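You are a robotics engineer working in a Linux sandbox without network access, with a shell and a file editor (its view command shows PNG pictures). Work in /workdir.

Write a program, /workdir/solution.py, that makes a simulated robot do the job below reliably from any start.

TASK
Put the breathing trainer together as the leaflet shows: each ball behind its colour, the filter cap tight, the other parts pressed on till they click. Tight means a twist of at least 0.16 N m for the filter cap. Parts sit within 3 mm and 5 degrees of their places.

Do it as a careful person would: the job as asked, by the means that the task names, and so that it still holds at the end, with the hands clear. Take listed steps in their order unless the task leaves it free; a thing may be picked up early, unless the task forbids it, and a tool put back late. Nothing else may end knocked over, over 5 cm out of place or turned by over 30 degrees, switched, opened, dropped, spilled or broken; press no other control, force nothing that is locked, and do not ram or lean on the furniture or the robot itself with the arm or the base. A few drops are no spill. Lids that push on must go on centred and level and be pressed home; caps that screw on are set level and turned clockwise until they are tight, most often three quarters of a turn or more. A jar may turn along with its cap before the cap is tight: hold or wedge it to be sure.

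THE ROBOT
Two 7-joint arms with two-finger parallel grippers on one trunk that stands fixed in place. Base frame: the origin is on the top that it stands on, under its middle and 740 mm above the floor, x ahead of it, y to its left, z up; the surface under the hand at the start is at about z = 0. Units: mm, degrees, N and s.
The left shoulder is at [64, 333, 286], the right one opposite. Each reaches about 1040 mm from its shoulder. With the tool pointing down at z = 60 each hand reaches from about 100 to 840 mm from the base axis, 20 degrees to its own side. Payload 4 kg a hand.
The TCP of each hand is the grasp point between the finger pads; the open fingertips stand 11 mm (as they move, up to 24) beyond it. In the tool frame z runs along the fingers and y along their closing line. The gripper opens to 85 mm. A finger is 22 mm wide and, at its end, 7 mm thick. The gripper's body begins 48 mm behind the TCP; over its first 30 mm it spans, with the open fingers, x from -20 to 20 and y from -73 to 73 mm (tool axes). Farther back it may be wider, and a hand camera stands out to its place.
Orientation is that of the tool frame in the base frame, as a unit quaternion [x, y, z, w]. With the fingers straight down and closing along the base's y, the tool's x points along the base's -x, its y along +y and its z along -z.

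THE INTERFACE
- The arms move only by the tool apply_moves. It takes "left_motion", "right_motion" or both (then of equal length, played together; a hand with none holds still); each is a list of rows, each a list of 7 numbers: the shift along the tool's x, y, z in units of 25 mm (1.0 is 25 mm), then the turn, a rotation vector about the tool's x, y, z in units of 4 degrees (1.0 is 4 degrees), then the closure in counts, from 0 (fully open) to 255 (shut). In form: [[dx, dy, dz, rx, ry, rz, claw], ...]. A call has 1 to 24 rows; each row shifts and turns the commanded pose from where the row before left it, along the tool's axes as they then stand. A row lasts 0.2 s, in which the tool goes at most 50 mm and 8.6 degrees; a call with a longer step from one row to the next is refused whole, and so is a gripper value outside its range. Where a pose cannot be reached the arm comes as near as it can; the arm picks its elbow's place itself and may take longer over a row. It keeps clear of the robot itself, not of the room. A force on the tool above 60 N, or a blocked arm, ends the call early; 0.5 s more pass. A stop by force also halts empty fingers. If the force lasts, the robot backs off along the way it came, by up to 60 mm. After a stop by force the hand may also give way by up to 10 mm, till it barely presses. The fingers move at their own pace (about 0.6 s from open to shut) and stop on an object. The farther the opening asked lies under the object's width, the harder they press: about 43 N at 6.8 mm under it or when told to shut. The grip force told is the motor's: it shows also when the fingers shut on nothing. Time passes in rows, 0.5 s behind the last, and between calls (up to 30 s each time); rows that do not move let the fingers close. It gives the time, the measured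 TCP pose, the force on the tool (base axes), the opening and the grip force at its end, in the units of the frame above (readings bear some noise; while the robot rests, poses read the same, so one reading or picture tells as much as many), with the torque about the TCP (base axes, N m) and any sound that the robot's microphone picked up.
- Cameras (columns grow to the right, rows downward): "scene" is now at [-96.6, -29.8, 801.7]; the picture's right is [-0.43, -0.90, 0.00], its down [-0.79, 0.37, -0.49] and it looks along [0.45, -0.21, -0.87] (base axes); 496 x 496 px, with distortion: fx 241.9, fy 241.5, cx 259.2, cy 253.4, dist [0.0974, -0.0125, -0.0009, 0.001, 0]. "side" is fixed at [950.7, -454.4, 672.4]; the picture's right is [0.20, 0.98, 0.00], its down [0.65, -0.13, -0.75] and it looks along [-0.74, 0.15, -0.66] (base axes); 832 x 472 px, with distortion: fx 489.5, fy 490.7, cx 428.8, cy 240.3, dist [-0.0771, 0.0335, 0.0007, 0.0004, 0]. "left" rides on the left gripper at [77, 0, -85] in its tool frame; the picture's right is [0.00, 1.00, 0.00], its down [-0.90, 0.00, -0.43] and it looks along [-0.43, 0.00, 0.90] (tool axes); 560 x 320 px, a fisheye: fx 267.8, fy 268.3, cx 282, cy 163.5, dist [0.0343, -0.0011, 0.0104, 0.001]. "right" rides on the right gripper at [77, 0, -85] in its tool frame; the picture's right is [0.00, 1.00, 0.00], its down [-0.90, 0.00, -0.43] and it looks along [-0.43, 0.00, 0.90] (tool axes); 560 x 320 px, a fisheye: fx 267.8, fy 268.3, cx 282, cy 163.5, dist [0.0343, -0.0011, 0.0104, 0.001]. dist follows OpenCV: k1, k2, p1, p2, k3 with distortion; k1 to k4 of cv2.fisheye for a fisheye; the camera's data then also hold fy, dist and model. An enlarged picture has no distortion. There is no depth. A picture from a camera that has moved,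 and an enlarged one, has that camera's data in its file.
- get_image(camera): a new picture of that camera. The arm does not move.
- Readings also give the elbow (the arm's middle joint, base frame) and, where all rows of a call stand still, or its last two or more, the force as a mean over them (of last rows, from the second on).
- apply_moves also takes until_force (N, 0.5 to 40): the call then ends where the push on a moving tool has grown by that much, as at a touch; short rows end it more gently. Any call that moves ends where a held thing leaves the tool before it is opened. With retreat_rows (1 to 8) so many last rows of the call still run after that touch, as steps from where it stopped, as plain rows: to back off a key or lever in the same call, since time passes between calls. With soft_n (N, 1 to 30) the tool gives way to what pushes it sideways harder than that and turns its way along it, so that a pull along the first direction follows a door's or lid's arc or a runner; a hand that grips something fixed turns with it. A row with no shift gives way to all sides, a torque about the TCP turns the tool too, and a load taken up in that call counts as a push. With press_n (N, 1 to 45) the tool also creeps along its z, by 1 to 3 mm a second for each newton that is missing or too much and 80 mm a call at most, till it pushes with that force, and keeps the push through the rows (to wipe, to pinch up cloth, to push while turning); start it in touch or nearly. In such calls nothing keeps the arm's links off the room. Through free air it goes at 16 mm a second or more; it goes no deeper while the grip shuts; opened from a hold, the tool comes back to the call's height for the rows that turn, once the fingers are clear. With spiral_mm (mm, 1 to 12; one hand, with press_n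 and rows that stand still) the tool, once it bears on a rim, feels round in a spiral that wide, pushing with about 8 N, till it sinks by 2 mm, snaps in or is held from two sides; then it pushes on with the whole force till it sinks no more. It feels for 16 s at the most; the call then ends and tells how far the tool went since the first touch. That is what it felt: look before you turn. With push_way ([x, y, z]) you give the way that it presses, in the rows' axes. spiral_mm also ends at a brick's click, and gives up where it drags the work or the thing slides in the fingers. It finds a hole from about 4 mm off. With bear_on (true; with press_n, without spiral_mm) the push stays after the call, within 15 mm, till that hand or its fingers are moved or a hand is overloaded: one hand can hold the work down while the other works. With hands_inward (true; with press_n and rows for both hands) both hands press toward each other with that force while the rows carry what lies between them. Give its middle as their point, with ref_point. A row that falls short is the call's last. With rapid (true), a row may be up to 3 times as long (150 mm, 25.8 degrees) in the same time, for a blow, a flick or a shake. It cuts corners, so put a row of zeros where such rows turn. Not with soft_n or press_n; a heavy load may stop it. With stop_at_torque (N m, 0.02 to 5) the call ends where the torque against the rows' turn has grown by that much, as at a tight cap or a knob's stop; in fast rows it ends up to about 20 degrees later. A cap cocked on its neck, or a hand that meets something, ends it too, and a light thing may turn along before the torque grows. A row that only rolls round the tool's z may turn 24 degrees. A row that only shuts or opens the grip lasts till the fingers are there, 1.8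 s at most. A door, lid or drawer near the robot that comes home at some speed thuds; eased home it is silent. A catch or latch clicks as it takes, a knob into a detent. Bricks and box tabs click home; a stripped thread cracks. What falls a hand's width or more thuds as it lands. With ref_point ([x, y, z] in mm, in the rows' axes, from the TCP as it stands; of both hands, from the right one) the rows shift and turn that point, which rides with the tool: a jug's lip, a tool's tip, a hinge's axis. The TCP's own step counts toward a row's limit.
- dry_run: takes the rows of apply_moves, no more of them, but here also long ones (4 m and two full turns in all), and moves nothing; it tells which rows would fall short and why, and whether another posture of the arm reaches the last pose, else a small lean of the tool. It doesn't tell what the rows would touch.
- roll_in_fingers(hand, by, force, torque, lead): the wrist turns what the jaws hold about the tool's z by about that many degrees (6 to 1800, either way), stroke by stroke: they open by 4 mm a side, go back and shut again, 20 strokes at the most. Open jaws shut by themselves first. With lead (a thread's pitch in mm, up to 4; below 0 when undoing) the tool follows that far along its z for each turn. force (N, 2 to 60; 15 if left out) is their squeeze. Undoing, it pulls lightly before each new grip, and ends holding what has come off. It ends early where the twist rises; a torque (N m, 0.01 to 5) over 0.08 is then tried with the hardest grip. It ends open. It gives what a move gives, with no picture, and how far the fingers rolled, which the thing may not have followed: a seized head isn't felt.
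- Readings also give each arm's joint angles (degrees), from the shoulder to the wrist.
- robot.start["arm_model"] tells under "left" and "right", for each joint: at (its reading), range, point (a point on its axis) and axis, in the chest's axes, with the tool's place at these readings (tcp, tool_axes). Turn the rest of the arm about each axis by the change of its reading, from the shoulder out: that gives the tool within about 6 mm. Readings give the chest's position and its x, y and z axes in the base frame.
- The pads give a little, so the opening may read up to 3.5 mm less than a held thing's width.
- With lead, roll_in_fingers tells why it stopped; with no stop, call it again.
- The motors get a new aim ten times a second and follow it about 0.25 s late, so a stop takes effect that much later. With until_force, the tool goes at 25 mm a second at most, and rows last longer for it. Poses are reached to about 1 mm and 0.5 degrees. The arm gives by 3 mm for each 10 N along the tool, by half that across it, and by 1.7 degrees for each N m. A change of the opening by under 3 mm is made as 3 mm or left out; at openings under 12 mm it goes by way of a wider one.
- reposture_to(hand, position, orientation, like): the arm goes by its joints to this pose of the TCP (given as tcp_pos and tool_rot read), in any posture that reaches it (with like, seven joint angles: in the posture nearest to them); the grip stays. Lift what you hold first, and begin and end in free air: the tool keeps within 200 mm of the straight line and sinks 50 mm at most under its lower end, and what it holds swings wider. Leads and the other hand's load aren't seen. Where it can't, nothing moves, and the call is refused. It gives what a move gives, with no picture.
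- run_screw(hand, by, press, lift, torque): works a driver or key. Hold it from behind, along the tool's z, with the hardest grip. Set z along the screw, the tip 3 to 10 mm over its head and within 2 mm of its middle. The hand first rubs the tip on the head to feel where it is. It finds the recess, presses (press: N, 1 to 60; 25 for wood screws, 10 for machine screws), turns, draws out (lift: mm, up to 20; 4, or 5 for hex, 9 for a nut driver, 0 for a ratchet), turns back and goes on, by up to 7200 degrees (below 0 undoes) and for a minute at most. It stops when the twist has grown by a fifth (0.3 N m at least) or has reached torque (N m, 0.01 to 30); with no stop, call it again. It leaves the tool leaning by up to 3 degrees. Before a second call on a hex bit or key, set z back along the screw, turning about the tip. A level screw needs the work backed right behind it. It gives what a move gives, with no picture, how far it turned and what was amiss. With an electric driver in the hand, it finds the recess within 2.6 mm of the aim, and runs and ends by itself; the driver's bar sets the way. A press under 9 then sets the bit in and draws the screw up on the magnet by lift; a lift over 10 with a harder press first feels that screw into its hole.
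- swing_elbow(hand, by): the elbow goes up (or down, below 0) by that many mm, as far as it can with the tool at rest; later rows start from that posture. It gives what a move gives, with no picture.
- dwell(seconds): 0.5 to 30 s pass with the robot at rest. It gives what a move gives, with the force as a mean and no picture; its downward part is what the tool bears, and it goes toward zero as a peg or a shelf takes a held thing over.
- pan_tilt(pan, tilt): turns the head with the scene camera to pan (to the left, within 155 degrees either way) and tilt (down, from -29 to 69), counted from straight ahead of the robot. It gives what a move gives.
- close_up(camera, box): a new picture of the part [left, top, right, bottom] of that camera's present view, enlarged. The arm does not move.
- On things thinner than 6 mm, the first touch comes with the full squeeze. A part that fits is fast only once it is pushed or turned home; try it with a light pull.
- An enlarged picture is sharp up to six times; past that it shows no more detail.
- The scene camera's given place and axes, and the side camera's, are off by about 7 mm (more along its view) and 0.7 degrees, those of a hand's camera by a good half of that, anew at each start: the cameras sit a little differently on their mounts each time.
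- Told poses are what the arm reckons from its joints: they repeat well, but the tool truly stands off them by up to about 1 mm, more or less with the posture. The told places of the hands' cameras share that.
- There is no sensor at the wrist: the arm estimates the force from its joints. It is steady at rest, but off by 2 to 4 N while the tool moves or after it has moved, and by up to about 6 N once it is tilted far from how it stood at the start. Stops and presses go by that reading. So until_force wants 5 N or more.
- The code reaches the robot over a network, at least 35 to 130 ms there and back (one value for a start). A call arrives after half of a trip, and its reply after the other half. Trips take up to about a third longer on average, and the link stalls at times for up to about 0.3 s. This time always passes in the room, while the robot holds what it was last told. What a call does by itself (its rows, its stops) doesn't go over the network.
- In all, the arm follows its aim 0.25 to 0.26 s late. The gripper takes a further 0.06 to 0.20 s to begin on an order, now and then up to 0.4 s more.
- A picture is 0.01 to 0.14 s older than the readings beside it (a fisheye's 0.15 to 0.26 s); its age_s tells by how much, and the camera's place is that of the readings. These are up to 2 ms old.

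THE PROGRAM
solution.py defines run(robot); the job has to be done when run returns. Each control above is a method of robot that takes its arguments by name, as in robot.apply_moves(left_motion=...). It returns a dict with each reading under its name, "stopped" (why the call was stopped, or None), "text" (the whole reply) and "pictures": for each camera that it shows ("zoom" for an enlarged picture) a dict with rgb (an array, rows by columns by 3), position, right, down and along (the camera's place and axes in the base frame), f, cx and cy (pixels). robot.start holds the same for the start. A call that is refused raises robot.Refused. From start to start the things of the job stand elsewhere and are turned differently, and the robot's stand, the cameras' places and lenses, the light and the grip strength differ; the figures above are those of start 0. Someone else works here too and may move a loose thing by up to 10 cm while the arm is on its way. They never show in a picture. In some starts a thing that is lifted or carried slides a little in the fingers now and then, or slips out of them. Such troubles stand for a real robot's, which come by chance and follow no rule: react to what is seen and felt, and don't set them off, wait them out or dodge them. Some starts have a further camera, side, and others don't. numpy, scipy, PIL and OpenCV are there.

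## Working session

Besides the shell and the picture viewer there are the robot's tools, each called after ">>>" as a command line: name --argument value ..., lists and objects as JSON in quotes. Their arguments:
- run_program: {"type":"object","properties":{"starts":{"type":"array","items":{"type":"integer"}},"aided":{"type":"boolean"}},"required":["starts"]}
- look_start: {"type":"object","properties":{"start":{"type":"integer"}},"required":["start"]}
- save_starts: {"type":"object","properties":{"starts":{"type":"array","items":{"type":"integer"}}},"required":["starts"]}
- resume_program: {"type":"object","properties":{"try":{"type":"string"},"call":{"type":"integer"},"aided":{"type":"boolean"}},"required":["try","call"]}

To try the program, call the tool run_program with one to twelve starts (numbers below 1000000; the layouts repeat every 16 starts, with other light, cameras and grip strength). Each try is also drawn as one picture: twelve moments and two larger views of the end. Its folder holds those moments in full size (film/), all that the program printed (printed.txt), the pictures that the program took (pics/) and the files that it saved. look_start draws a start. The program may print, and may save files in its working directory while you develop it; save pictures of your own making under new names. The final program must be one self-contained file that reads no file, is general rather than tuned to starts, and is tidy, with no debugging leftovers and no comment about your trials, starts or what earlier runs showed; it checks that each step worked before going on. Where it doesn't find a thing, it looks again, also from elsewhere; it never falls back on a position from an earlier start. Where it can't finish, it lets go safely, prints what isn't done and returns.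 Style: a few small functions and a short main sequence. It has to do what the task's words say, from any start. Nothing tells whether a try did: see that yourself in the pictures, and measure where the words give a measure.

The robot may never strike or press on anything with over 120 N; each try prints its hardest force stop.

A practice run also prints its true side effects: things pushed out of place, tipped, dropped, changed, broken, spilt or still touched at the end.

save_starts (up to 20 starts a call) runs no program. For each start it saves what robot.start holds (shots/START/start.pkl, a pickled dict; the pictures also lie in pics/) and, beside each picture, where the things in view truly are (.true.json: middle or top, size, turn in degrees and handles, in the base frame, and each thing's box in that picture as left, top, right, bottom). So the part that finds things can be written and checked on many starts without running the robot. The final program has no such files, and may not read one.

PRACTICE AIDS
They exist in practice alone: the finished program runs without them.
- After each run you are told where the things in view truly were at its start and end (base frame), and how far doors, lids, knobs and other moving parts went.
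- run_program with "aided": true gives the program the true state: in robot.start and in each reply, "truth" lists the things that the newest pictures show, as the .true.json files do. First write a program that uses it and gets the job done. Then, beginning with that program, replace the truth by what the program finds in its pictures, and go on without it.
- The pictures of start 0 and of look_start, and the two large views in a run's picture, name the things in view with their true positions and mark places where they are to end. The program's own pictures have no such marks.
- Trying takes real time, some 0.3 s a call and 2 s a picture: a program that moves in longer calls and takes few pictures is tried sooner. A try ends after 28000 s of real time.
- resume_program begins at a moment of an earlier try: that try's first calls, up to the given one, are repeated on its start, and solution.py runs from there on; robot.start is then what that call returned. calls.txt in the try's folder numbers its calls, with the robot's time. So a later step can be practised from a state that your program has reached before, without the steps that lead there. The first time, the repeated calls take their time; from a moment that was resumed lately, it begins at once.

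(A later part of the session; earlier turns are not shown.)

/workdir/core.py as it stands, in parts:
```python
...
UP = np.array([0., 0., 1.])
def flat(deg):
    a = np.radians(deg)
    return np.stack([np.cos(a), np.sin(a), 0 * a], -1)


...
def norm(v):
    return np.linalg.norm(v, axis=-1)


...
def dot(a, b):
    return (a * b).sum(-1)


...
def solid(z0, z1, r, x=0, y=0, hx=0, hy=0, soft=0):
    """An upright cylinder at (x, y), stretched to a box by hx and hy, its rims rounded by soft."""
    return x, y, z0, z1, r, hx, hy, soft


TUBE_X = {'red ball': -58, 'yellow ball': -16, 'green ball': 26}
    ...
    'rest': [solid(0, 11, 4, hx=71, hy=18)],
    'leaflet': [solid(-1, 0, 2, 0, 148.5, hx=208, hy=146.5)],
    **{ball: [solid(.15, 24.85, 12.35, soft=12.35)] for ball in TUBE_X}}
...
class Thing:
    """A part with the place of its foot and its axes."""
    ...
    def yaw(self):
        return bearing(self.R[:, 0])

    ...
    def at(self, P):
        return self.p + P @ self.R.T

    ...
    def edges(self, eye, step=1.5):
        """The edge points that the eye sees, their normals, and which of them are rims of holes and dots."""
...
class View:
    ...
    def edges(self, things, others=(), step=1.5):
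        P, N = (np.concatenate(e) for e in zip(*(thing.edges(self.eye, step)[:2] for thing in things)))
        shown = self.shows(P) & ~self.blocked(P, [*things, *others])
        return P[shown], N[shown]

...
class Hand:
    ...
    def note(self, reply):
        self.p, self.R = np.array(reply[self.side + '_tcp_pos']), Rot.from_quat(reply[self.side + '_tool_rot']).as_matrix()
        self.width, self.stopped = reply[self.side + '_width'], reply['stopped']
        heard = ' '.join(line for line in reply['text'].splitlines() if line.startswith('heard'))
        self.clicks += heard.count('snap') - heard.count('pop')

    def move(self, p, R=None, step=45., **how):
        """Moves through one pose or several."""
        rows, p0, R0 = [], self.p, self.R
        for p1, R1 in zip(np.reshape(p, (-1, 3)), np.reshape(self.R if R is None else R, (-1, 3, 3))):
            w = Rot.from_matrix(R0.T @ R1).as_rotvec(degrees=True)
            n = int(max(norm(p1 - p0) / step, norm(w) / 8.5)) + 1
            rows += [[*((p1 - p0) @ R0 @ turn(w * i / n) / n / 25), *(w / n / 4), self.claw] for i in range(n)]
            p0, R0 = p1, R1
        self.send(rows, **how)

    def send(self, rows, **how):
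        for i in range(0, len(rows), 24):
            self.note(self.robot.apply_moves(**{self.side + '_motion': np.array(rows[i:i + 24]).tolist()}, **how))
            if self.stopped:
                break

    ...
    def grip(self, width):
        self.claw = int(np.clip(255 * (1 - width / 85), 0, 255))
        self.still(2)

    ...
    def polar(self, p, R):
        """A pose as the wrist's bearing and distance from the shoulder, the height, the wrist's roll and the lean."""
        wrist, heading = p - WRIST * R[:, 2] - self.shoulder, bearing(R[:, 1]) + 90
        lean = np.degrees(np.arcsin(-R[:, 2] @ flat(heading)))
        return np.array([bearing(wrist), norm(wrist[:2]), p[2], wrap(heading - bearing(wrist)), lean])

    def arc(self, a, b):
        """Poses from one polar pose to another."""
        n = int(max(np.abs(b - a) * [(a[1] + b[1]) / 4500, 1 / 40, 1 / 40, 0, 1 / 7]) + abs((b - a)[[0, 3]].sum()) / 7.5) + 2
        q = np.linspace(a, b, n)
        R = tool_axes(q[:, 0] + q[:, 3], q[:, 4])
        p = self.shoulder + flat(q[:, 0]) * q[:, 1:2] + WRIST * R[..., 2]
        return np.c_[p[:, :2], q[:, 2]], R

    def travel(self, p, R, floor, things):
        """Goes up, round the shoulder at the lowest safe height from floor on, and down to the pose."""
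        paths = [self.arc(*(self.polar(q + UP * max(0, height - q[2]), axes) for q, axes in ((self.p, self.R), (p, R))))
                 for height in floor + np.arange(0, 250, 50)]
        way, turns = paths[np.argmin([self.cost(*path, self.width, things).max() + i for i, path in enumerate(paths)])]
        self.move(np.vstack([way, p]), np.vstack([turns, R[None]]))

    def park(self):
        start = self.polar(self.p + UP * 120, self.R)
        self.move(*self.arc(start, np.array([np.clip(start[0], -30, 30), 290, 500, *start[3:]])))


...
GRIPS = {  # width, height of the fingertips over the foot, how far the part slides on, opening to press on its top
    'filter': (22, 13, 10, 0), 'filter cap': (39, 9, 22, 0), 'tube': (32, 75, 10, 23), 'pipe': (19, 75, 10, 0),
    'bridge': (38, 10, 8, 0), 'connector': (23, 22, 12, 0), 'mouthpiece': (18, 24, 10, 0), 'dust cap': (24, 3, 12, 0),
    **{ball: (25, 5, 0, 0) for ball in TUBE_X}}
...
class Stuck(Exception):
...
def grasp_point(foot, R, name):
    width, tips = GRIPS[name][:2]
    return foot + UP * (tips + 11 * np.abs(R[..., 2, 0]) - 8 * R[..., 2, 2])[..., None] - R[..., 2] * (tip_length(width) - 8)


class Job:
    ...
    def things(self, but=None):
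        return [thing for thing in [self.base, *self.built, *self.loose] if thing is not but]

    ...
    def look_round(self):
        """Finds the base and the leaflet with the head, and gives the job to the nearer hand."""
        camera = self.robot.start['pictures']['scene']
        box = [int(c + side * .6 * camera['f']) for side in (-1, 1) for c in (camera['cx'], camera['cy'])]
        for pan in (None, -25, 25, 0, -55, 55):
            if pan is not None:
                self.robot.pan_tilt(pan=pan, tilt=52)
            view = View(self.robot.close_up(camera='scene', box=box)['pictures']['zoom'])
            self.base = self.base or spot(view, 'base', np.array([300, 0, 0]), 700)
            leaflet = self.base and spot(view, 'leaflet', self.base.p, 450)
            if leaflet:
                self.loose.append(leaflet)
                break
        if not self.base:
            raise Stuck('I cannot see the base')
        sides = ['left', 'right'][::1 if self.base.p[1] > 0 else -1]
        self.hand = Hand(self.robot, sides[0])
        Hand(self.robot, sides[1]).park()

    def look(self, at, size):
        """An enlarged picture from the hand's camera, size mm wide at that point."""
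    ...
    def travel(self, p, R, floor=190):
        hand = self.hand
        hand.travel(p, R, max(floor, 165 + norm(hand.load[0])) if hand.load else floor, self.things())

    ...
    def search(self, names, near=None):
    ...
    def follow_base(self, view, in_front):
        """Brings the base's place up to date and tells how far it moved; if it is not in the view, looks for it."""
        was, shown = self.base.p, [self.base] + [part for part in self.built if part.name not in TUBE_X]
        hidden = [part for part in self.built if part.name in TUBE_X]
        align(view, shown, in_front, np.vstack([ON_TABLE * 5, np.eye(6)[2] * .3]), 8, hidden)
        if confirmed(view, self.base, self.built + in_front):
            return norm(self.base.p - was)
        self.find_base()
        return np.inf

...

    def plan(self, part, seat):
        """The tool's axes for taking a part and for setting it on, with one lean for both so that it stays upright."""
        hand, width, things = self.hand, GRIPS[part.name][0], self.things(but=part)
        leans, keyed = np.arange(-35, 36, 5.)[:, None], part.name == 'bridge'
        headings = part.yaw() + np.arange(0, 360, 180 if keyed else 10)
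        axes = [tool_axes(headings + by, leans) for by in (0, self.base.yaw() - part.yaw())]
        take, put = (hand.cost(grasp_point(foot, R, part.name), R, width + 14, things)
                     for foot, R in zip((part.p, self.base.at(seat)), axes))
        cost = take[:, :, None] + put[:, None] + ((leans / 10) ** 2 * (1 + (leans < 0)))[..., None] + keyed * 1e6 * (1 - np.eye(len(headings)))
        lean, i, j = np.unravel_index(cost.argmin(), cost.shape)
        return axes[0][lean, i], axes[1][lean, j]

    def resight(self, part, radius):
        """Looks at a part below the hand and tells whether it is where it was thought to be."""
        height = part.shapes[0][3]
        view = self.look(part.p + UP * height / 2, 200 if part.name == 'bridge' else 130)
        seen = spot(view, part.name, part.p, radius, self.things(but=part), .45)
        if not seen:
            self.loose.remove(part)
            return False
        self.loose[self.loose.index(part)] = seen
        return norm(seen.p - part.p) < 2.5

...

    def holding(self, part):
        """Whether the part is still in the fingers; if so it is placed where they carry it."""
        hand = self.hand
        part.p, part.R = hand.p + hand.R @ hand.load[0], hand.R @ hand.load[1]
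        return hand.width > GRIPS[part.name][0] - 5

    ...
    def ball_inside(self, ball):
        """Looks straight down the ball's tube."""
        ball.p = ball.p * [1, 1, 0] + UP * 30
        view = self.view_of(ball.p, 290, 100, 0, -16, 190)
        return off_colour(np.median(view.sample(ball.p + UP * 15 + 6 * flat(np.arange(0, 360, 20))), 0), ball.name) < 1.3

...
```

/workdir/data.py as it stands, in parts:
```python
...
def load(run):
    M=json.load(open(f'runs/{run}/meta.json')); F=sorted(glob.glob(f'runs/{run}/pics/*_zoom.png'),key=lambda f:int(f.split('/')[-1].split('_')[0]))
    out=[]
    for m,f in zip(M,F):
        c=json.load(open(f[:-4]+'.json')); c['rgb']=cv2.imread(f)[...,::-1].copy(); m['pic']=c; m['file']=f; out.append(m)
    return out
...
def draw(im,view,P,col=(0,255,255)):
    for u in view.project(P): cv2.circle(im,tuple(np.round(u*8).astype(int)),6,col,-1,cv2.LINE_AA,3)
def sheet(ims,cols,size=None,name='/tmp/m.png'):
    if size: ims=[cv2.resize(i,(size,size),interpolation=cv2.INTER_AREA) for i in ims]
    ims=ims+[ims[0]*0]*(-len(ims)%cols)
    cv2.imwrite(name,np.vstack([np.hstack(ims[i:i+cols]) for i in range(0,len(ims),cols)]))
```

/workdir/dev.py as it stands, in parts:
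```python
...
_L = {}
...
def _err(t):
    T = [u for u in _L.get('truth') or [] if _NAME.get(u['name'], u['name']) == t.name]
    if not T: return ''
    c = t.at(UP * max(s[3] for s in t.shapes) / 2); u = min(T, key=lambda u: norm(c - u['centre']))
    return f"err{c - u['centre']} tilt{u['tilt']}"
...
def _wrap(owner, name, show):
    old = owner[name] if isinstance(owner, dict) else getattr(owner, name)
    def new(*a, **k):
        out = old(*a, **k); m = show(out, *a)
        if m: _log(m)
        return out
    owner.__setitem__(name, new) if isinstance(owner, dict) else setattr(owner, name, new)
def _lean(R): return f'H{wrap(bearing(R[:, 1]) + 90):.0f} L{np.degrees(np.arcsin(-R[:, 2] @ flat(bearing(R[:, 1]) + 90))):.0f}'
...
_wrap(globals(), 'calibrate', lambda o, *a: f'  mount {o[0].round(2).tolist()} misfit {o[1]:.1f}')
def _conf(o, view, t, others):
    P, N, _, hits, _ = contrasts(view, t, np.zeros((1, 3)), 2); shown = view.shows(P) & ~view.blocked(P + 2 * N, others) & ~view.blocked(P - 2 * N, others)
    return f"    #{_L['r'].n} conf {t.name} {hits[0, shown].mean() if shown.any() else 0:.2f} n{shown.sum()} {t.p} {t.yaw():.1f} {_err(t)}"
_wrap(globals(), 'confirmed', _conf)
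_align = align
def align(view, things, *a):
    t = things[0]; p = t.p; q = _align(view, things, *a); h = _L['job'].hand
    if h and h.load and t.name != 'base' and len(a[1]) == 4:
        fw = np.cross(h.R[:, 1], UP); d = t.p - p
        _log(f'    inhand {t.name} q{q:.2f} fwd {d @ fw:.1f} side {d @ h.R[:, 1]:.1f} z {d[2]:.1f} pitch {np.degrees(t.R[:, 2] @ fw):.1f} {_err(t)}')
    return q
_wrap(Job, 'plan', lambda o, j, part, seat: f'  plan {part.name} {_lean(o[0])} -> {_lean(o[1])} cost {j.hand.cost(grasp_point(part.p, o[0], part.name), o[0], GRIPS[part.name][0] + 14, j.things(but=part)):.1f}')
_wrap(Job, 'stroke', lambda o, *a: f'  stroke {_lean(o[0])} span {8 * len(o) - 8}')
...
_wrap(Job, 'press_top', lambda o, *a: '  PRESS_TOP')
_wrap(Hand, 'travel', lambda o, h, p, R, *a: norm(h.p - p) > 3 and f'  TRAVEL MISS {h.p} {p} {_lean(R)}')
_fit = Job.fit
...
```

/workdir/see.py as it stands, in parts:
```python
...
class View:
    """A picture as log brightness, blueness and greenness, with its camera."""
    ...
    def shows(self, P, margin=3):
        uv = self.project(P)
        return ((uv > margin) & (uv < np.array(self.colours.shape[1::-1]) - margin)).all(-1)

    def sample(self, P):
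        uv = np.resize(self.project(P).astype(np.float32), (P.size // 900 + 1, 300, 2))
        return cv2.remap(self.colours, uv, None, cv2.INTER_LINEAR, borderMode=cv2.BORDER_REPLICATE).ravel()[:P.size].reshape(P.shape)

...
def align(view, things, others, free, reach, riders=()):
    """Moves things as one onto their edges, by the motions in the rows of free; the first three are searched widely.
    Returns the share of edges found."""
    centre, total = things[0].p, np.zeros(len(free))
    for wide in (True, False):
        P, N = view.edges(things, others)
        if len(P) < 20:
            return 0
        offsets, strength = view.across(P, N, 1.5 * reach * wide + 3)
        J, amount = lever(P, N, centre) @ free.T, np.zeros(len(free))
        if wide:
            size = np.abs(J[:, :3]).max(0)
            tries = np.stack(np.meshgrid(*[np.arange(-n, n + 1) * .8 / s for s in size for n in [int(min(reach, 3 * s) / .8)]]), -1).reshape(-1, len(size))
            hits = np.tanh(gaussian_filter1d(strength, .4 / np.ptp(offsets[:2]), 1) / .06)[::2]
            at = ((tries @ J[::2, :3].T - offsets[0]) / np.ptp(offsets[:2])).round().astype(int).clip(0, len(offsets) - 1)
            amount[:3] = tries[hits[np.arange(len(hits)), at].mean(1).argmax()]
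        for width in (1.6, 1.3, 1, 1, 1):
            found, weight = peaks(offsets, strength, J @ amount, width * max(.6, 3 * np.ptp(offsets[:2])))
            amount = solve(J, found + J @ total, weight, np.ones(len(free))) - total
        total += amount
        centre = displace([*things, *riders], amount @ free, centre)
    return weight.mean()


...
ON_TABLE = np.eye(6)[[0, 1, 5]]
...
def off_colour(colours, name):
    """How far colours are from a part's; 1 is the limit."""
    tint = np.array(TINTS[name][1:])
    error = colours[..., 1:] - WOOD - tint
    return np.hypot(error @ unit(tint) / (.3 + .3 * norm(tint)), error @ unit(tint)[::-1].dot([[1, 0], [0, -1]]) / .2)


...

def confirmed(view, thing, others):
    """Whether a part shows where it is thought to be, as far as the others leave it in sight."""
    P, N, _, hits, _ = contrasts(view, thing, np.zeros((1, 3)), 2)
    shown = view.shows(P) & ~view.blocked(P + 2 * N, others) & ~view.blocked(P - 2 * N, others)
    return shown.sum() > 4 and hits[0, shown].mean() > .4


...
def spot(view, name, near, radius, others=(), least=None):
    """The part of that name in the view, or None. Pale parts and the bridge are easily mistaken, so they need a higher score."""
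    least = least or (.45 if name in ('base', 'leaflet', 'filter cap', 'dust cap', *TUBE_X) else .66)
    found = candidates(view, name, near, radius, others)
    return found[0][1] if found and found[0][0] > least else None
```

```bash
cd /workdir && python - <<'E'
def sub(f,a,b):
    s=open(f).read(); assert s.count(a)==1,(f,a,s.count(a)); open(f,'w').write(s.replace(a,b))
sub('see.py','''def confirmed(view, thing, others):
    """Whether a part shows where it is thought to be, as far as the others leave it in sight."""''','''def showing(view, thing, others):
    """How well a part shows where it is thought to be, as far as the others leave it in sight."""''')
sub('see.py',"return shown.sum() > 4 and hits[0, shown].mean() > .4","return hits[0, shown].sum() / max(shown.sum(), 8)")
sub('see.py',"amount[:3] = tries[hits[np.arange(len(hits)), at].mean(1).argmax()]","amount[:3] = tries[(hits[np.arange(len(hits)), at].mean(1) - .005 * norm(tries * size)).argmax()]")
sub('job.py',"if confirmed(view, self.base, self.built + in_front):","if showing(view, self.base, self.built + in_front) > .4:")
s=open('job.py').read()
a=s.index("    def resight("); b=s.index("    def holding(")
s=s[:a]+'''    def resight(self, part):
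        """Looks at a part below the hand, brings its place up to date and tells how far it was off."""
        was, others, long = part.p, self.things(but=part), part.name == 'bridge'
        view = self.look(part.p + UP * part.shapes[0][3] / 2, 200 if long else 130)
        share = align(view, [part], others + [self.hand], ON_TABLE[:2 + long] * 5, 8)
        if share * showing(view, part, others + [self.hand]) > .11:
            return norm(part.p - was)
        self.loose.remove(part)
        self.loose += filter(None, [spot(view, part.name, was, 110, others)])
        return np.inf

    def pick(self, name, seat):
        """Takes a part once it stands still, and returns it with the tool's axes for setting it on."""
        hand, width, last = self.hand, GRIPS[name][0], self.base.p
        for attempt in range(12):
            if not self.nearest(name, last):
                self.search([name], last)
            part = self.nearest(name, last)
            last, (R, R_seat) = part.p, self.plan(part, seat, attempt // 2)
            hand.claw = int(255 - 3 * (width + 16))
            if not self.travel(grasp_point(part.p, R, name) + UP * 70, R) or self.resight(part) > 4:
                continue
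            hand.move(grasp_point(part.p, R, name) + UP * 35, R)
            if hand.move(grasp_point(part.p, R, name), R, until_force=15) and self.resight(part) < 3:
                hand.grip(width - 8)
                if -4 < hand.width - width < 2:
                    self.loose.remove(part)
                    part.p = part.p - hand.R[:, 1] * dot(part.p - hand.p, hand.R[:, 1])
                    hand.load = (part.p - hand.p) @ hand.R, hand.R.T @ part.R
                    return part, R_seat
                hand.grip(width + 16)
            hand.move(hand.p + UP * 70)
        raise Stuck('I cannot get hold of the ' + name)

    def nearest(self, name, to):
        return min([part for part in self.loose if part.name == name], key=lambda part: norm(part.p - to), default=None)

'''+s[b:]
open('job.py','w').write(s)
sub('job.py','''    def plan(self, part, seat):
        """The tool's axes for taking a part and for setting it on, with one lean for both so that it stays upright."""''','''    def plan(self, part, seat, retry):
        """The tool's axes for taking a part and for setting it on, with one lean for both so that it stays upright.
        Each retry favours another side."""''')
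sub('job.py','''        cost = take[:, :, None]''','''        take = take + min(retry, 1) * 4 * flat(headings + 137 * retry)[:, 0]
        cost = take[:, :, None]''')
sub('job.py','''        hand.travel(p, R, max(floor''','''        return hand.travel(p, R, max(floor''')
sub('job.py','''        return off_colour(np.median(view.sample(ball.p + UP * 15 + 6 * flat(np.arange(0, 360, 20))), 0), ball.name) < 1.3''',
'''        return np.percentile(off_colour(view.sample(ball.p + UP * 15 + 8 * flat(np.arange(0, 360, 10))), ball.name), 10) < 1.3''')
sub('job.py','''        Hand(self.robot, sides[1]).park()
''','''        idle = Hand(self.robot, sides[1])
        idle.park()
        self.loose.append(Thing('idle hand', idle.p))
''')
sub('geom.py',"""    'leaflet': [solid""","""    'idle hand': [solid(-20, 400, 100)],
    'leaflet': [solid""")
sub('arm.py','''        start = self.polar(self.p + UP * 120, self.R)
        self.move(*self.arc(start, np.array([np.clip(start[0], -30, 30), 290, 500, *start[3:]])))''','''        start = self.polar(self.p + UP * max(0, 320 - self.p[2]), self.R)
        self.move(*self.arc(start, np.array([np.clip(start[0], -30, 30), 290, 470, *start[3:]])))''')
sub('arm.py','''        """Moves through one pose or several."""''','''        """Moves through one pose or several, and tells whether it came to the last."""''')
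sub('arm.py','''        self.send(rows, **how)

    def send''','''        self.send(rows, **how)
        return not self.stopped and norm((self.p - p0)[:2]) < 6

    def send''')
sub('arm.py','''            if self.stopped:
                break''','''            if self.stopped or self.short:
                break''')
sub('arm.py','''        self.width, self.stopped = reply[self.side + '_width'], reply['stopped']
''','''        self.width, self.joints = reply[self.side + '_width'], reply[self.side + '_joint angles']
        self.stopped, self.short = reply['stopped'], 'out of reach' in reply['text']
''')
sub('arm.py','''        self.move(np.vstack([way, p]), np.vstack([turns, R[None]]))
''','''        return self.move(way, turns) and self.move(p, R)
''')
s=open('dev.py').read()
a=s.index("def _conf("); b=s.index("_align = align")
s=s[:a]+'''_wrap(globals(), 'showing', lambda o, v, t, *a: f"    #{_L['r'].n} conf {t.name} {o:.2f} q{_L['q']:.2f} {t.p} {t.yaw():.1f} {_err(t)}")
'''+s[b:]
s=s.replace("h = _L['job'].hand\n    if h and h.load","h = _L['job'].hand; _L['q'] = q\n    if h and h.load")
s=s.replace("lambda o, j, part, seat:","lambda o, j, part, seat, k:")
s=s.replace("""norm(h.p - p) > 3 and f'  TRAVEL MISS {h.p} {p} {_lean(R)}')""","""f'  TRAVEL MISS {h.p} {p} {_lean(R)} J{np.round(h.joints).astype(int)}' if norm(h.p - p) > 5 else f'      @ {h.p.round()} {_lean(R)} J{np.round(h.joints).astype(int)}')""")
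open('dev.py','w').write(s)
E
cat > lg.sh <<'E'
grep -v '^      #.*Tz [-0-9.]* *\(until_force=15\|press_n=[0-9]*\)\? *$' runs/$1/log.txt | grep -v '^      @' | cut -c1-${W:-170}
E
sh build.sh; python - <<'E'
import sys; sys.path.insert(0,'/workdir')
import data,glob
from core import *
for run in [r[5:] for r in glob.glob('runs/01[34]*')]:
    for m in data.load(run):
        if m['tag'] in TUBE_X and m['truth'] and 190<m['p'][2]<280:
            v=View(m['pic'],np.array(m['R']),np.array(m['mount']))
            A=data.things(m['truth']); B=[t for t in A if t.name=='base']
            if not B: continue
            o=[]
            for n,x in TUBE_X.items():
                p=B[0].at(np.array([x,26,45]))
                if v.shows(p): o.append((n[0],any(t.name==n and norm((t.p-p)[:2])<5 and t.p[2]<50 for t in A),[round(float(np.percentile(off_colour(v.sample(p+8*flat(np.arange(0,360,10))),k),10)),1) for k in TUBE_X]))
            print(run,m['n'],m['tag'],o)
E
```

```text
857 core.py
014_start25 191 red ball [('r', True, [0.2, 2.4, 2.2]), ('y', False, [4.3, 4.6, 4.6])]
014_start18 195 red ball [('r', True, [0.2, 2.2, 1.9]), ('y', False, [4.0, 4.3, 4.2])]
014_start18 212 yellow ball [('r', True, [0.3, 2.0, 1.6]), ('y', True, [2.3, 0.1, 2.7]), ('g', False, [3.4, 3.5, 3.4])]
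014_start18 230 green ball [('y', True, [1.8, 1.3, 1.2]), ('g', True, [2.8, 3.8, 0.2])]
014_start24 211 red ball [('r', True, [0.3, 2.5, 2.4]), ('y', False, [4.4, 4.6, 4.8])]
014_start16 220 red ball [('r', True, [0.6, 2.3, 2.0]), ('y', False, [3.3, 3.2, 3.2])]
013_start17 250 red ball [('r', True, [0.2, 3.5, 3.0]), ('y', False, [4.1, 4.4, 4.3])]
013_start17 268 yellow ball [('r', True, [0.3, 2.2, 1.9]), ('y', True, [4.2, 0.0, 5.5]), ('g', False, [3.4, 3.4, 3.3])]
013_start17 286 green ball [('y', True, [1.7, 0.3, 1.2]), ('g', True, [3.1, 4.0, 0.1])]
```

>>> run_program --starts '[21,20,22,16]' --aided true

```text
start 21: the program ran to its end; ended at 392 s after 206 calls; force stops 0; side effects: none; picture: runs/015_start21/film.png
truly, at the start (base frame, mm): trainer base middle [268.0, -362.0, 17.0], turned -36.0 degrees; red ball middle [178.0, -211.0, 22.0], turned 51.0 degrees; yellow ball middle [100.0, -148.0, 22.0], turned 51.0 degrees; green ball middle [139.0, -179.0, 22.0], turned 51.0 degrees; air filter middle [362.0, -462.0, 12.0], turned 63.0 degrees; clear tube middle [275.0, -181.0, 53.0], turned -65.0 degrees; clear tube middle [215.0, -83.0, 53.0], turned -56.0 degrees; clear tube middle [62.0, -77.0, 53.0], turned -16.0 degrees; air pipe middle [462.0, -459.0, 53.0], turned -68.0 degrees; top bridge middle [617.0, -426.0, 11.0], turned -32.0 degrees; filter cap middle [449.0, -530.0, 22.0], turned 32.0 degrees; ribbed connector middle [307.0, -584.0, 25.0], turned -23.0 degrees; mouthpiece middle [342.0, -534.0, 17.0], turned -45.0 degrees; dust cap middle [393.0, -638.0, 8.0], turned -70.0 degrees; leaflet middle [441.0, -68.0, 133.0], turned -35.0 degrees
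truly, at the end (base frame, mm): trainer base middle [266.0, -365.0, 17.0], turned -32.0 degrees; red ball middle [178.0, -211.0, 22.0], turned 51.0 degrees; yellow ball middle [100.0, -148.0, 22.0], turned 51.0 degrees; green ball middle [139.0, -179.0, 22.0], turned 51.0 degrees; air filter middle [300.0, -420.0, 35.0], turned 73.0 degrees; clear tube middle [280.0, -126.0, 15.0], turned -85.0 degrees; clear tube middle [215.0, -83.0, 53.0], turned -56.0 degrees; clear tube middle [62.0, -77.0, 53.0], turned -16.0 degrees; air pipe middle [462.0, -459.0, 53.0], turned -68.0 degrees; top bridge middle [617.0, -426.0, 11.0], turned -32.0 degrees; filter cap middle [301.0, -419.0, 42.0], turned 71.0 degrees; ribbed connector middle [307.0, -584.0, 25.0], turned -23.0 degrees; mouthpiece middle [342.0, -534.0, 17.0], turned -45.0 degrees; dust cap middle [393.0, -638.0, 8.0], turned -70.0 degrees; ball rest middle [139.0, -179.0, 6.0], turned -39.0 degrees; leaflet middle [441.0, -68.0, 133.0], turned -35.0 degrees
Stopped: the tube does not click. Not done: tube, tube, tube, red ball, yellow ball, green ball, pipe, bridge, connector, mouthpiece, dust cap
clicks 0

start 20: the program ran to its end; ended at 729 s after 493 calls; force stops 0; side effects: none; picture: runs/015_start20/film.png
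truly, at the start (base frame, mm): trainer base middle [230.0, 302.0, 17.0], turned -158.0 degrees; red ball middle [349.0, 496.0, 22.0], turned -65.0 degrees; yellow ball middle [440.0, 538.0, 22.0], turned -65.0 degrees; green ball middle [394.0, 517.0, 22.0], turned -65.0 degrees; air filter middle [125.0, 165.0, 12.0], turned -52.0 degrees; clear tube middle [362.0, 372.0, 53.0], turned -139.0 degrees; clear tube middle [312.0, 428.0, 53.0], turned -125.0 degrees; clear tube middle [550.0, 545.0, 53.0], turned -131.0 degrees; air pipe middle [169.0, 118.0, 53.0], turned -150.0 degrees; top bridge middle [234.0, 81.0, 11.0], turned -125.0 degrees; filter cap middle [46.0, 178.0, 22.0], turned -59.0 degrees; ribbed connector middle [95.0, 128.0, 25.0], turned -105.0 degrees; mouthpiece middle [92.0, 245.0, 17.0], turned -108.0 degrees; dust cap middle [-41.0, 221.0, 8.0], turned -171.0 degrees; leaflet middle [472.0, 63.0, 133.0], turned -128.0 degrees; ball rest middle [394.0, 517.0, 6.0], turned -155.0 degrees
truly, at the end (base frame, mm): trainer base middle [243.0, 299.0, 17.0], turned -151.0 degrees; red ball middle [305.0, 304.0, 43.0], turned -91.0 degrees; yellow ball middle [268.0, 284.0, 43.0], turned -84.0 degrees; green ball middle [232.0, 265.0, 43.0], turned -116.0 degrees; air filter middle [179.0, 295.0, 35.0], turned 79.0 degrees; clear tube middle [306.0, 304.0, 73.0], turned -132.0 degrees; clear tube middle [269.0, 283.0, 73.0], turned -123.0 degrees; clear tube middle [232.0, 263.0, 73.0], turned 150.0 degrees; air pipe middle [201.0, 246.0, 73.0], turned -88.0 degrees; top bridge middle [255.0, 276.0, 128.0], turned -151.0 degrees; filter cap middle [179.0, 295.0, 42.0], turned 90.0 degrees; ribbed connector middle [179.0, 295.0, 77.0], turned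 -149.0 degrees; mouthpiece middle [180.0, 295.0, 109.0], turned -90.0 degrees; dust cap middle [180.0, 295.0, 123.0], turned -81.0 degrees; ball rest middle [395.0, 515.0, 6.0], turned -155.0 degrees; leaflet middle [472.0, 63.0, 133.0], turned -128.0 degrees
clicks 8

start 22: the program ran to its end; ended at 663 s after 404 calls; force stops 0; side effects: none; picture: runs/015_start22/film.png
truly, at the start (base frame, mm): trainer base middle [260.0, -265.0, 17.0], turned -84.0 degrees; red ball middle [2.0, -225.0, 22.0], turned 8.0 degrees; yellow ball middle [-12.0, -126.0, 22.0], turned 8.0 degrees; green ball middle [-5.0, -175.0, 22.0], turned 8.0 degrees; air filter middle [412.0, -352.0, 12.0], turned 49.0 degrees; clear tube middle [157.0, -175.0, 53.0], turned -30.0 degrees; clear tube middle [87.0, -119.0, 53.0], turned -22.0 degrees; clear tube middle [228.0, -49.0, 53.0], turned -52.0 degrees; air pipe middle [431.0, -415.0, 53.0], turned -31.0 degrees; top bridge middle [567.0, -427.0, 11.0], turned -49.0 degrees; filter cap middle [380.0, -510.0, 22.0], turned 71.0 degrees; ribbed connector middle [543.0, -496.0, 25.0], turned -80.0 degrees; mouthpiece middle [285.0, -468.0, 17.0], turned -17.0 degrees; dust cap middle [437.0, -600.0, 8.0], turned -73.0 degrees; leaflet middle [505.0, -148.0, 133.0], turned -48.0 degrees
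truly, at the end (base frame, mm): trainer base middle [256.0, -264.0, 17.0], turned -82.0 degrees; red ball middle [275.0, -202.0, 43.0], turned -43.0 degrees; yellow ball middle [279.0, -244.0, 43.0], turned -120.0 degrees; green ball middle [285.0, -286.0, 43.0], turned -153.0 degrees; air filter middle [238.0, -325.0, 35.0], turned 7.0 degrees; clear tube middle [274.0, -203.0, 73.0], turned -64.0 degrees; clear tube middle [286.0, -286.0, 73.0], turned -4.0 degrees; clear tube middle [280.0, -244.0, 73.0], turned -85.0 degrees; air pipe middle [291.0, -322.0, 73.0], turned -133.0 degrees; top bridge middle [282.0, -260.0, 128.0], turned -82.0 degrees; filter cap middle [238.0, -325.0, 42.0], turned 129.0 degrees; ribbed connector middle [238.0, -325.0, 77.0], turned -22.0 degrees; mouthpiece middle [238.0, -325.0, 110.0], turned 20.0 degrees; dust cap middle [239.0, -325.0, 123.0], turned -36.0 degrees; leaflet middle [505.0, -148.0, 133.0], turned -48.0 degrees; ball rest middle [-4.0, -173.0, 6.0], turned -81.0 degrees
clicks 8

start 16: the program ran to its end; ended at 655 s after 376 calls; force stops 0; side effects: none; picture: runs/015_start16/film.png
truly, at the start (base frame, mm): trainer base middle [254.0, -342.0, 17.0], turned -25.0 degrees; red ball middle [111.0, -237.0, 22.0], turned 55.0 degrees; yellow ball middle [30.0, -180.0, 22.0], turned 55.0 degrees; green ball middle [71.0, -208.0, 22.0], turned 55.0 degrees; air filter middle [329.0, -470.0, 12.0], turned 31.0 degrees; clear tube middle [317.0, -157.0, 53.0], turned -48.0 degrees; clear tube middle [126.0, -142.0, 53.0], turned -16.0 degrees; clear tube middle [13.0, -101.0, 53.0], turned -80.0 degrees; air pipe middle [472.0, -464.0, 53.0], turned -66.0 degrees; top bridge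 middle [555.0, -392.0, 11.0], turned -32.0 degrees; filter cap middle [413.0, -536.0, 22.0], turned 61.0 degrees; ribbed connector middle [580.0, -536.0, 25.0], turned -67.0 degrees; mouthpiece middle [381.0, -412.0, 17.0], turned -43.0 degrees; dust cap middle [419.0, -652.0, 8.0], turned -79.0 degrees; leaflet middle [561.0, -161.0, 133.0], turned -47.0 degrees; ball rest middle [71.0, -208.0, 6.0], turned -35.0 degrees
truly, at the end (base frame, mm): trainer base middle [252.0, -347.0, 17.0], turned -22.0 degrees; red ball middle [210.0, -301.0, 43.0], turned 8.0 degrees; yellow ball middle [248.0, -317.0, 43.0], turned -107.0 degrees; green ball middle [287.0, -334.0, 43.0], turned -83.0 degrees; air filter middle [296.0, -395.0, 35.0], turned 49.0 degrees; clear tube middle [209.0, -301.0, 73.0], turned -44.0 degrees; clear tube middle [247.0, -317.0, 73.0], turned -99.0 degrees; clear tube middle [286.0, -333.0, 73.0], turned 20.0 degrees; air pipe middle [320.0, -347.0, 73.0], turned -98.0 degrees; top bridge middle [262.0, -323.0, 128.0], turned -22.0 degrees; filter cap middle [296.0, -394.0, 42.0], turned 121.0 degrees; ribbed connector middle [296.0, -394.0, 77.0], turned -180.0 degrees; mouthpiece middle [296.0, -394.0, 109.0], turned 15.0 degrees; dust cap middle [296.0, -394.0, 123.0], turned -12.0 degrees; leaflet middle [561.0, -161.0, 133.0], turned -47.0 degrees; ball rest middle [71.0, -208.0, 6.0], turned -36.0 degrees
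clicks 8
```

```bash
cd /workdir && grep -E '^      @|MISS|==|out of reach' runs/015_start21/log.txt | cut -c1-150 | head -60; sh lg.sh 015_start21 | sed -n '/== tube/,$p' | head -50
```

```text
      @ [ 257. -303.  338.] H-90 L-16 J[  38  -12    7  113   15   87 -123]
      @ [ 274. -346.  165.] H-105 L-1 J[  24   -1   27  138    2   42 -103]
      @ [ 267. -361.  167.] H-15 L4 J[ 23   2  34 136  -2  47  -3]
      @ [ 269. -376.  166.] H90 L-1 J[ 26  -1  40 138  -1  43 105]
      @ [ 254. -413.  338.] H75 L-16 J[ 24 -19  49 112  -2  83  98]
      @ [ 56. -50. 376.] H45 L9 J[ 61   1 -24  94  -5  93 -39]
      @ [185. -11. 377.] H90 L9 J[ 56  11 -19  83   6  95  15]
      @ [ 403. -330.  377.] H0 L9 J[12 11 15 83 -2 96  3]
      @ [ 244. -607.  376.] H-60 L9 J[-22  10  43  86  -6  96   5]
      @ [ 442. -500.  375.] H60 L9 J[-8 15 13 77  5 90 81]
      @ [ 499. -494.  376.] H-105 L9 J[  0  26  46  67 -26  98 -64]
      @ [ 69.  88. 376.] H150 L9 J[ 78  20 -24  72  15  96  49]
      @ [ 450. -219.  377.] H-75 L9 J[ 33  13  31  80 -15  90 -77]
      @ [ -74. -150.  376.] H-165 L9 J[ 90 -11 -37 102   2  90  69]
== filter #66 cpu 49
      @ [ 360. -459.  108.] H-40 L5 J[  2  26  35 122 -22  44   8]
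      @ [ 363. -464.  108.] H-30 L5 J[  0  26  32 120 -20  44  16]
      @ [ 302. -418.  102.] H-24 L5 J[  4  20  31 134 -17  36  16]
== filter cap #93 cpu 49
      @ [ 449. -529.  102.] H-60 L5 J[ -5  38  38 102 -30  55  -4]
      @ [ 301. -420.  110.] H-24 L5 J[  6  19  34 133 -17  38  17]
      @ [ 297. -419.   98.] H139 L0 J[-32  17 -13 138   8  26 151]
      @ [ 300. -418.   97.] H139 L0 J[-36  18 -18 137  12  26 146]
      @ [ 301. -419.   95.] H139 L0 J[-35  18 -18 137  13  26 145]
      @ [ 301. -419.   92.] H139 L0 J[-37  19 -21 137  16  26 143]
== tube #156 cpu 50
      @ [ 282. -175.  170.] H30 L10 J[ 35  14   2 121  -1  56  -3]
      @ [ 278. -180.  170.] H30 L10 J[ 35  13   2 122  -1  56  -2]
      @ [ 238. -310.  161.] H7 L10 J[ 21   4  16 136  -1  50   2]
      @ [ 230. -314.  156.] H10 L3 J[ 21  -2  15 142   1  43   4]
      @ [ 230. -312.  155.] H10 L3 J[ -7  -2 -12 142   0  42   5]
      @ [ 230. -312.  155.] H10 L3 J[ -6  -1 -12 142   0  43   4]
== tube #156 cpu 50
  plan tube H30 L10 -> H7 L10 cost 0.0
    #160 conf tube 0.50 q0.50 [ 275.4 -181.2    0. ] 0.0 err[ 0.4 -0.2 -0.5] tilt0
  plan tube H30 L10 -> H7 L10 cost 0.0
    #164 conf tube 0.56 q0.49 [ 275.4 -181.1    0. ] 0.0 err[ 0.4 -0.1 -0.5] tilt0
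    #168 conf tube 0.58 q0.45 [ 274.7 -182.1    0. ] 0.0 err[-0.3 -1.1 -0.5] tilt0
    inhand tube q0.41 fwd 4.4 side 3.0 z -4.4 pitch 0.2 err[-5.3 -3.7 -4.6] tilt1
    #173 conf base 0.89 q0.62 [ 269.3 -364.2    0.1] -30.0 err[3.3 0.8 0.1] tilt0
    inhand tube q0.47 fwd 2.1 side -0.3 z -2.6 pitch 0.6 err[-7.8 -3.2 -7.1] tilt1
    #176 conf base 0.89 q0.63 [ 269.3 -364.1   -0.1] -29.9 err[ 3.3  0.9 -0.1] tilt0
    inhand tube q0.48 fwd -0.4 side -0.4 z -0.7 pitch 1.2 err[-7.9 -3.6 -8.4] tilt1
    #179 conf base 0.89 q0.62 [ 269.4 -363.9   -0.1] -29.9 err[ 3.4  1.1 -0.1] tilt0
  aim [ 241.8 -308.9  127.9]
  PRESS_TOP
  PRESS_TOP
  PRESS_TOP
END clicks 0 cpu 51.515099451
```

View /workdir/runs/015_start21/film.png

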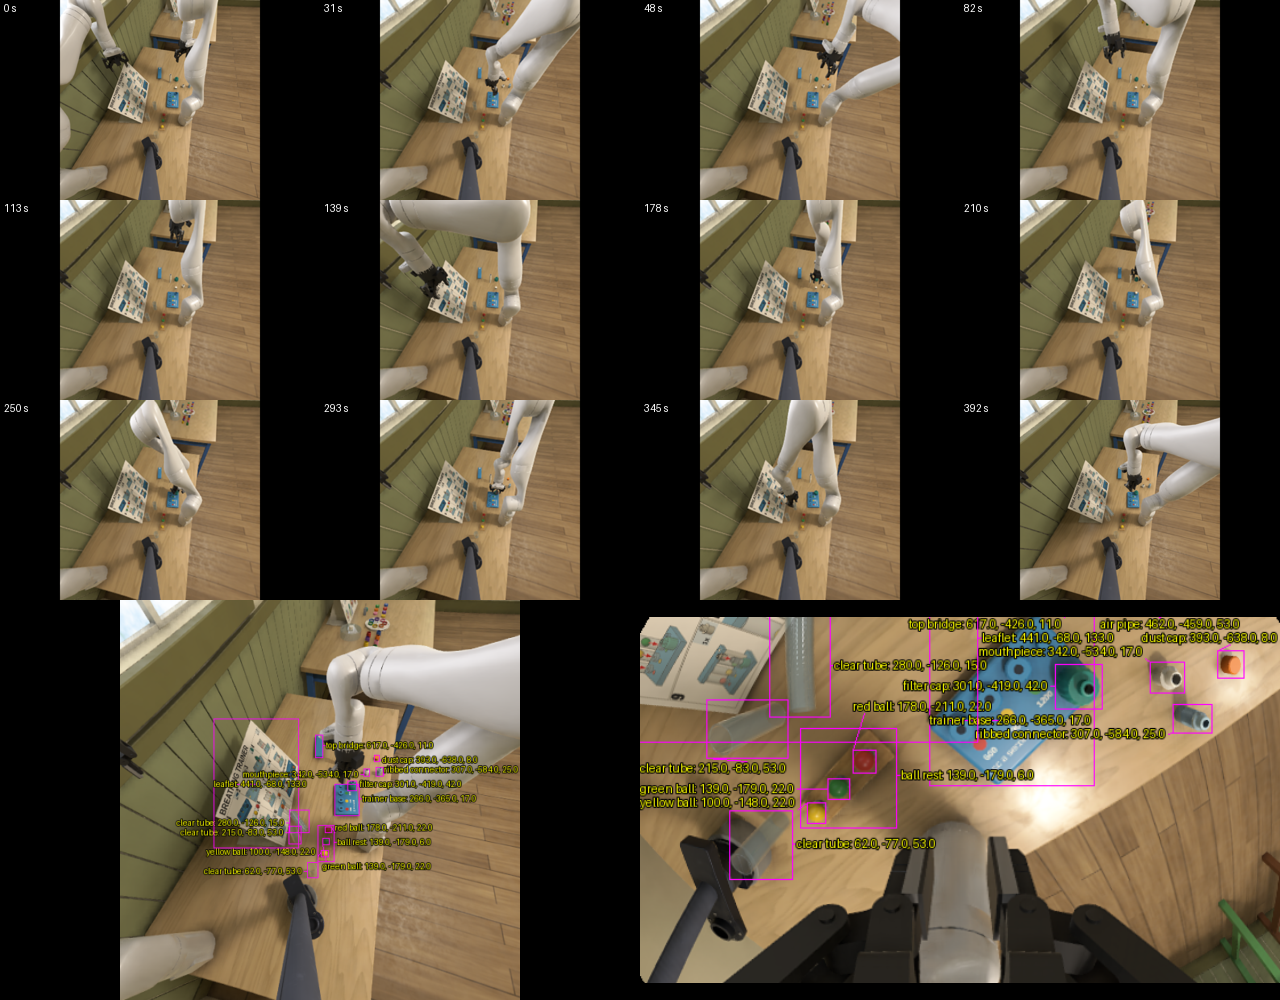

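```bash
cd /workdir && cat > ov.py <<'E'
# ov.py run n... : pictures with truth edges drawn
import data,sys,cv2
from core import *
run=sys.argv[1]; D=data.load(run); ims=[]
for n in sys.argv[2:]:
    m=min((m for m in D if m['n']>=int(n)),key=lambda m:m['n'])
    v=View(m['pic'],np.array(m['R']),np.array(m['mount'])); im=cv2.imread(m['file']); ims.append(im.copy())
    for t in data.things(m['truth']):
        if t.name!='leaflet': data.draw(im,v,v.edges([t],step=3)[0])
    ims.append(im); print(im.shape)
data.sheet([cv2.resize(i,(700,700)) for i in ims],2)
E
python ov.py 015_start21 173 179; grep -E "mount|conf base|inhand" runs/015_start21/log.txt | head -20;  sed -n '/#179/,$p' runs/015_start21/log.txt | head -20 | cut -c1-200
```

```text
(560, 560, 3)
(560, 560, 3)
  mount [-3.24, -0.42, -0.09, 0.3, 0.68, -1.91] misfit 0.6
    inhand filter q0.59 fwd -0.2 side 1.6 z 0.4 pitch -0.2 err[-0.5 -1.5 -0.2] tilt0
    #85 conf base 0.91 q0.64 [ 265.6 -363.3    0.4] -34.0 err[-2.4 -1.3  0.4] tilt0
    inhand filter q0.57 fwd -0.4 side -0.2 z 0.2 pitch -1.4 err[ 0.3 -1.6  0.1] tilt0
    #88 conf base 0.91 q0.67 [ 265.8 -363.5    0.5] -34.0 err[-2.2 -1.5  0.5] tilt0
    inhand filter cap q0.61 fwd 0.2 side 1.6 z -0.1 pitch -0.4 err[-1.2 -0.6 -0.1] tilt1
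    #106 conf base 0.89 q0.59 [ 265.8 -363.8    0.7] -34.0 err[-2.2 -1.8  0.7] tilt0
    #115 conf base 0.97 q0.56 [ 267.3 -363.2    0.3] -34.0 err[-0.7 -0.2  0.3] tilt0
    #126 conf base 0.97 q0.56 [ 268.  -363.4    0.3] -33.8 err[ 0.  -0.4  0.3] tilt0
    #137 conf base 0.97 q0.55 [ 268.4 -363.8    0.1] -33.6 err[-0.6  0.2  0.1] tilt0
      #141 t302.2 [ 300.8 -419.3   53.3] w 38.9 50.3 F [0.2 1.9 1.2] Tz 0.34 press_n=20 stop_at_torque=0.3 stopped in row 16 (right hand): the torque grew by the amount asked; the commanded pose is now the measured one
    #149 conf base 0.97 q0.55 [ 268.5 -364.     0.1] -33.2 err[-0.5  0.   0.1] tilt0
      #153 t330.2 [ 301.4 -419.    51.5] w 38.3 43.7 F [0.9 1.8 0.6] Tz 0.36 press_n=20 stop_at_torque=0.3 stopped in row 14 (right hand): the torque grew by the amount asked; the commanded pose is now the measured one
      #154 t331.5 [ 301.3 -418.9   50.4] w 38.3 44.5 F [0.7 2.4 0.2] Tz 0.5 press_n=20 stop_at_torque=0.3 stopped in row 3 (right hand): the torque grew by the amount asked; the commanded pose is now the measured one
    inhand tube q0.41 fwd 4.4 side 3.0 z -4.4 pitch 0.2 err[-5.3 -3.7 -4.6] tilt1
    #173 conf base 0.89 q0.62 [ 269.3 -364.2    0.1] -30.0 err[3.3 0.8 0.1] tilt0
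    inhand tube q0.47 fwd 2.1 side -0.3 z -2.6 pitch 0.6 err[-7.8 -3.2 -7.1] tilt1
    #176 conf base 0.89 q0.63 [ 269.3 -364.1   -0.1] -29.9 err[ 3.3  0.9 -0.1] tilt0
    inhand tube q0.48 fwd -0.4 side -0.4 z -0.7 pitch 1.2 err[-7.9 -3.6 -8.4] tilt1
    #179 conf base 0.89 q0.62 [ 269.4 -363.9   -0.1] -29.9 err[ 3.4  1.1 -0.1] tilt0
    #179 conf base 0.89 q0.62 [ 269.4 -363.9   -0.1] -29.9 err[ 3.4  1.1 -0.1] tilt0
  aim [ 241.8 -308.9  127.9]
      #181 t360.8 [ 242.8 -309.3  130.2] w 31.9 55.7 F [-0.9  2.7 13.1] Tz 0.28 press_n=12
      #182 t362.2 [ 243.2 -308.9  130.1] w 31.9 55.1 F [-1.2  2.6 16.5] Tz 0.33 press_n=18
      #183 t363.6 [ 243.6 -308.5  129.6] w 31.6 55.3 F [ 0.   3.5 25. ] Tz 0.35 press_n=26
      #184 t365.1 [ 247.4 -307.7  128.2] w 31.6 54.6 F [ 2.5  5.8 33.2] Tz 0.38 press_n=35
      #185 t366.5 [ 249.4 -308.1  123.1] w 30.7 52.0 F [ 5.6  4.5 40.9] Tz 0.32 press_n=45
      @ [ 230. -314.  156.] H10 L3 J[ 21  -2  15 142   1  43   4]
      #191 t374.4 [ 229.8 -313.8  131.2] w 22.9 0.0 F [0.  1.8 1.3] Tz 0.36 press_n=15
  PRESS_TOP
      @ [ 230. -312.  155.] H10 L3 J[ -7  -2 -12 142   0  42   5]
      #197 t381.5 [ 230.3 -313.1  134.8] w 22.9 0.0 F [1.7 2.4 2.2] Tz 0.28 press_n=15
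  PRESS_TOP
      @ [ 230. -312.  155.] H10 L3 J[ -6  -1 -12 142   0  43   4]
      #203 t388.6 [ 229.8 -312.5  132.8] w 22.9 0.1 F [-0.1  1.5  1.6] Tz 0.29 press_n=15
  PRESS_TOP
END clicks 0 cpu 51.515099451
```

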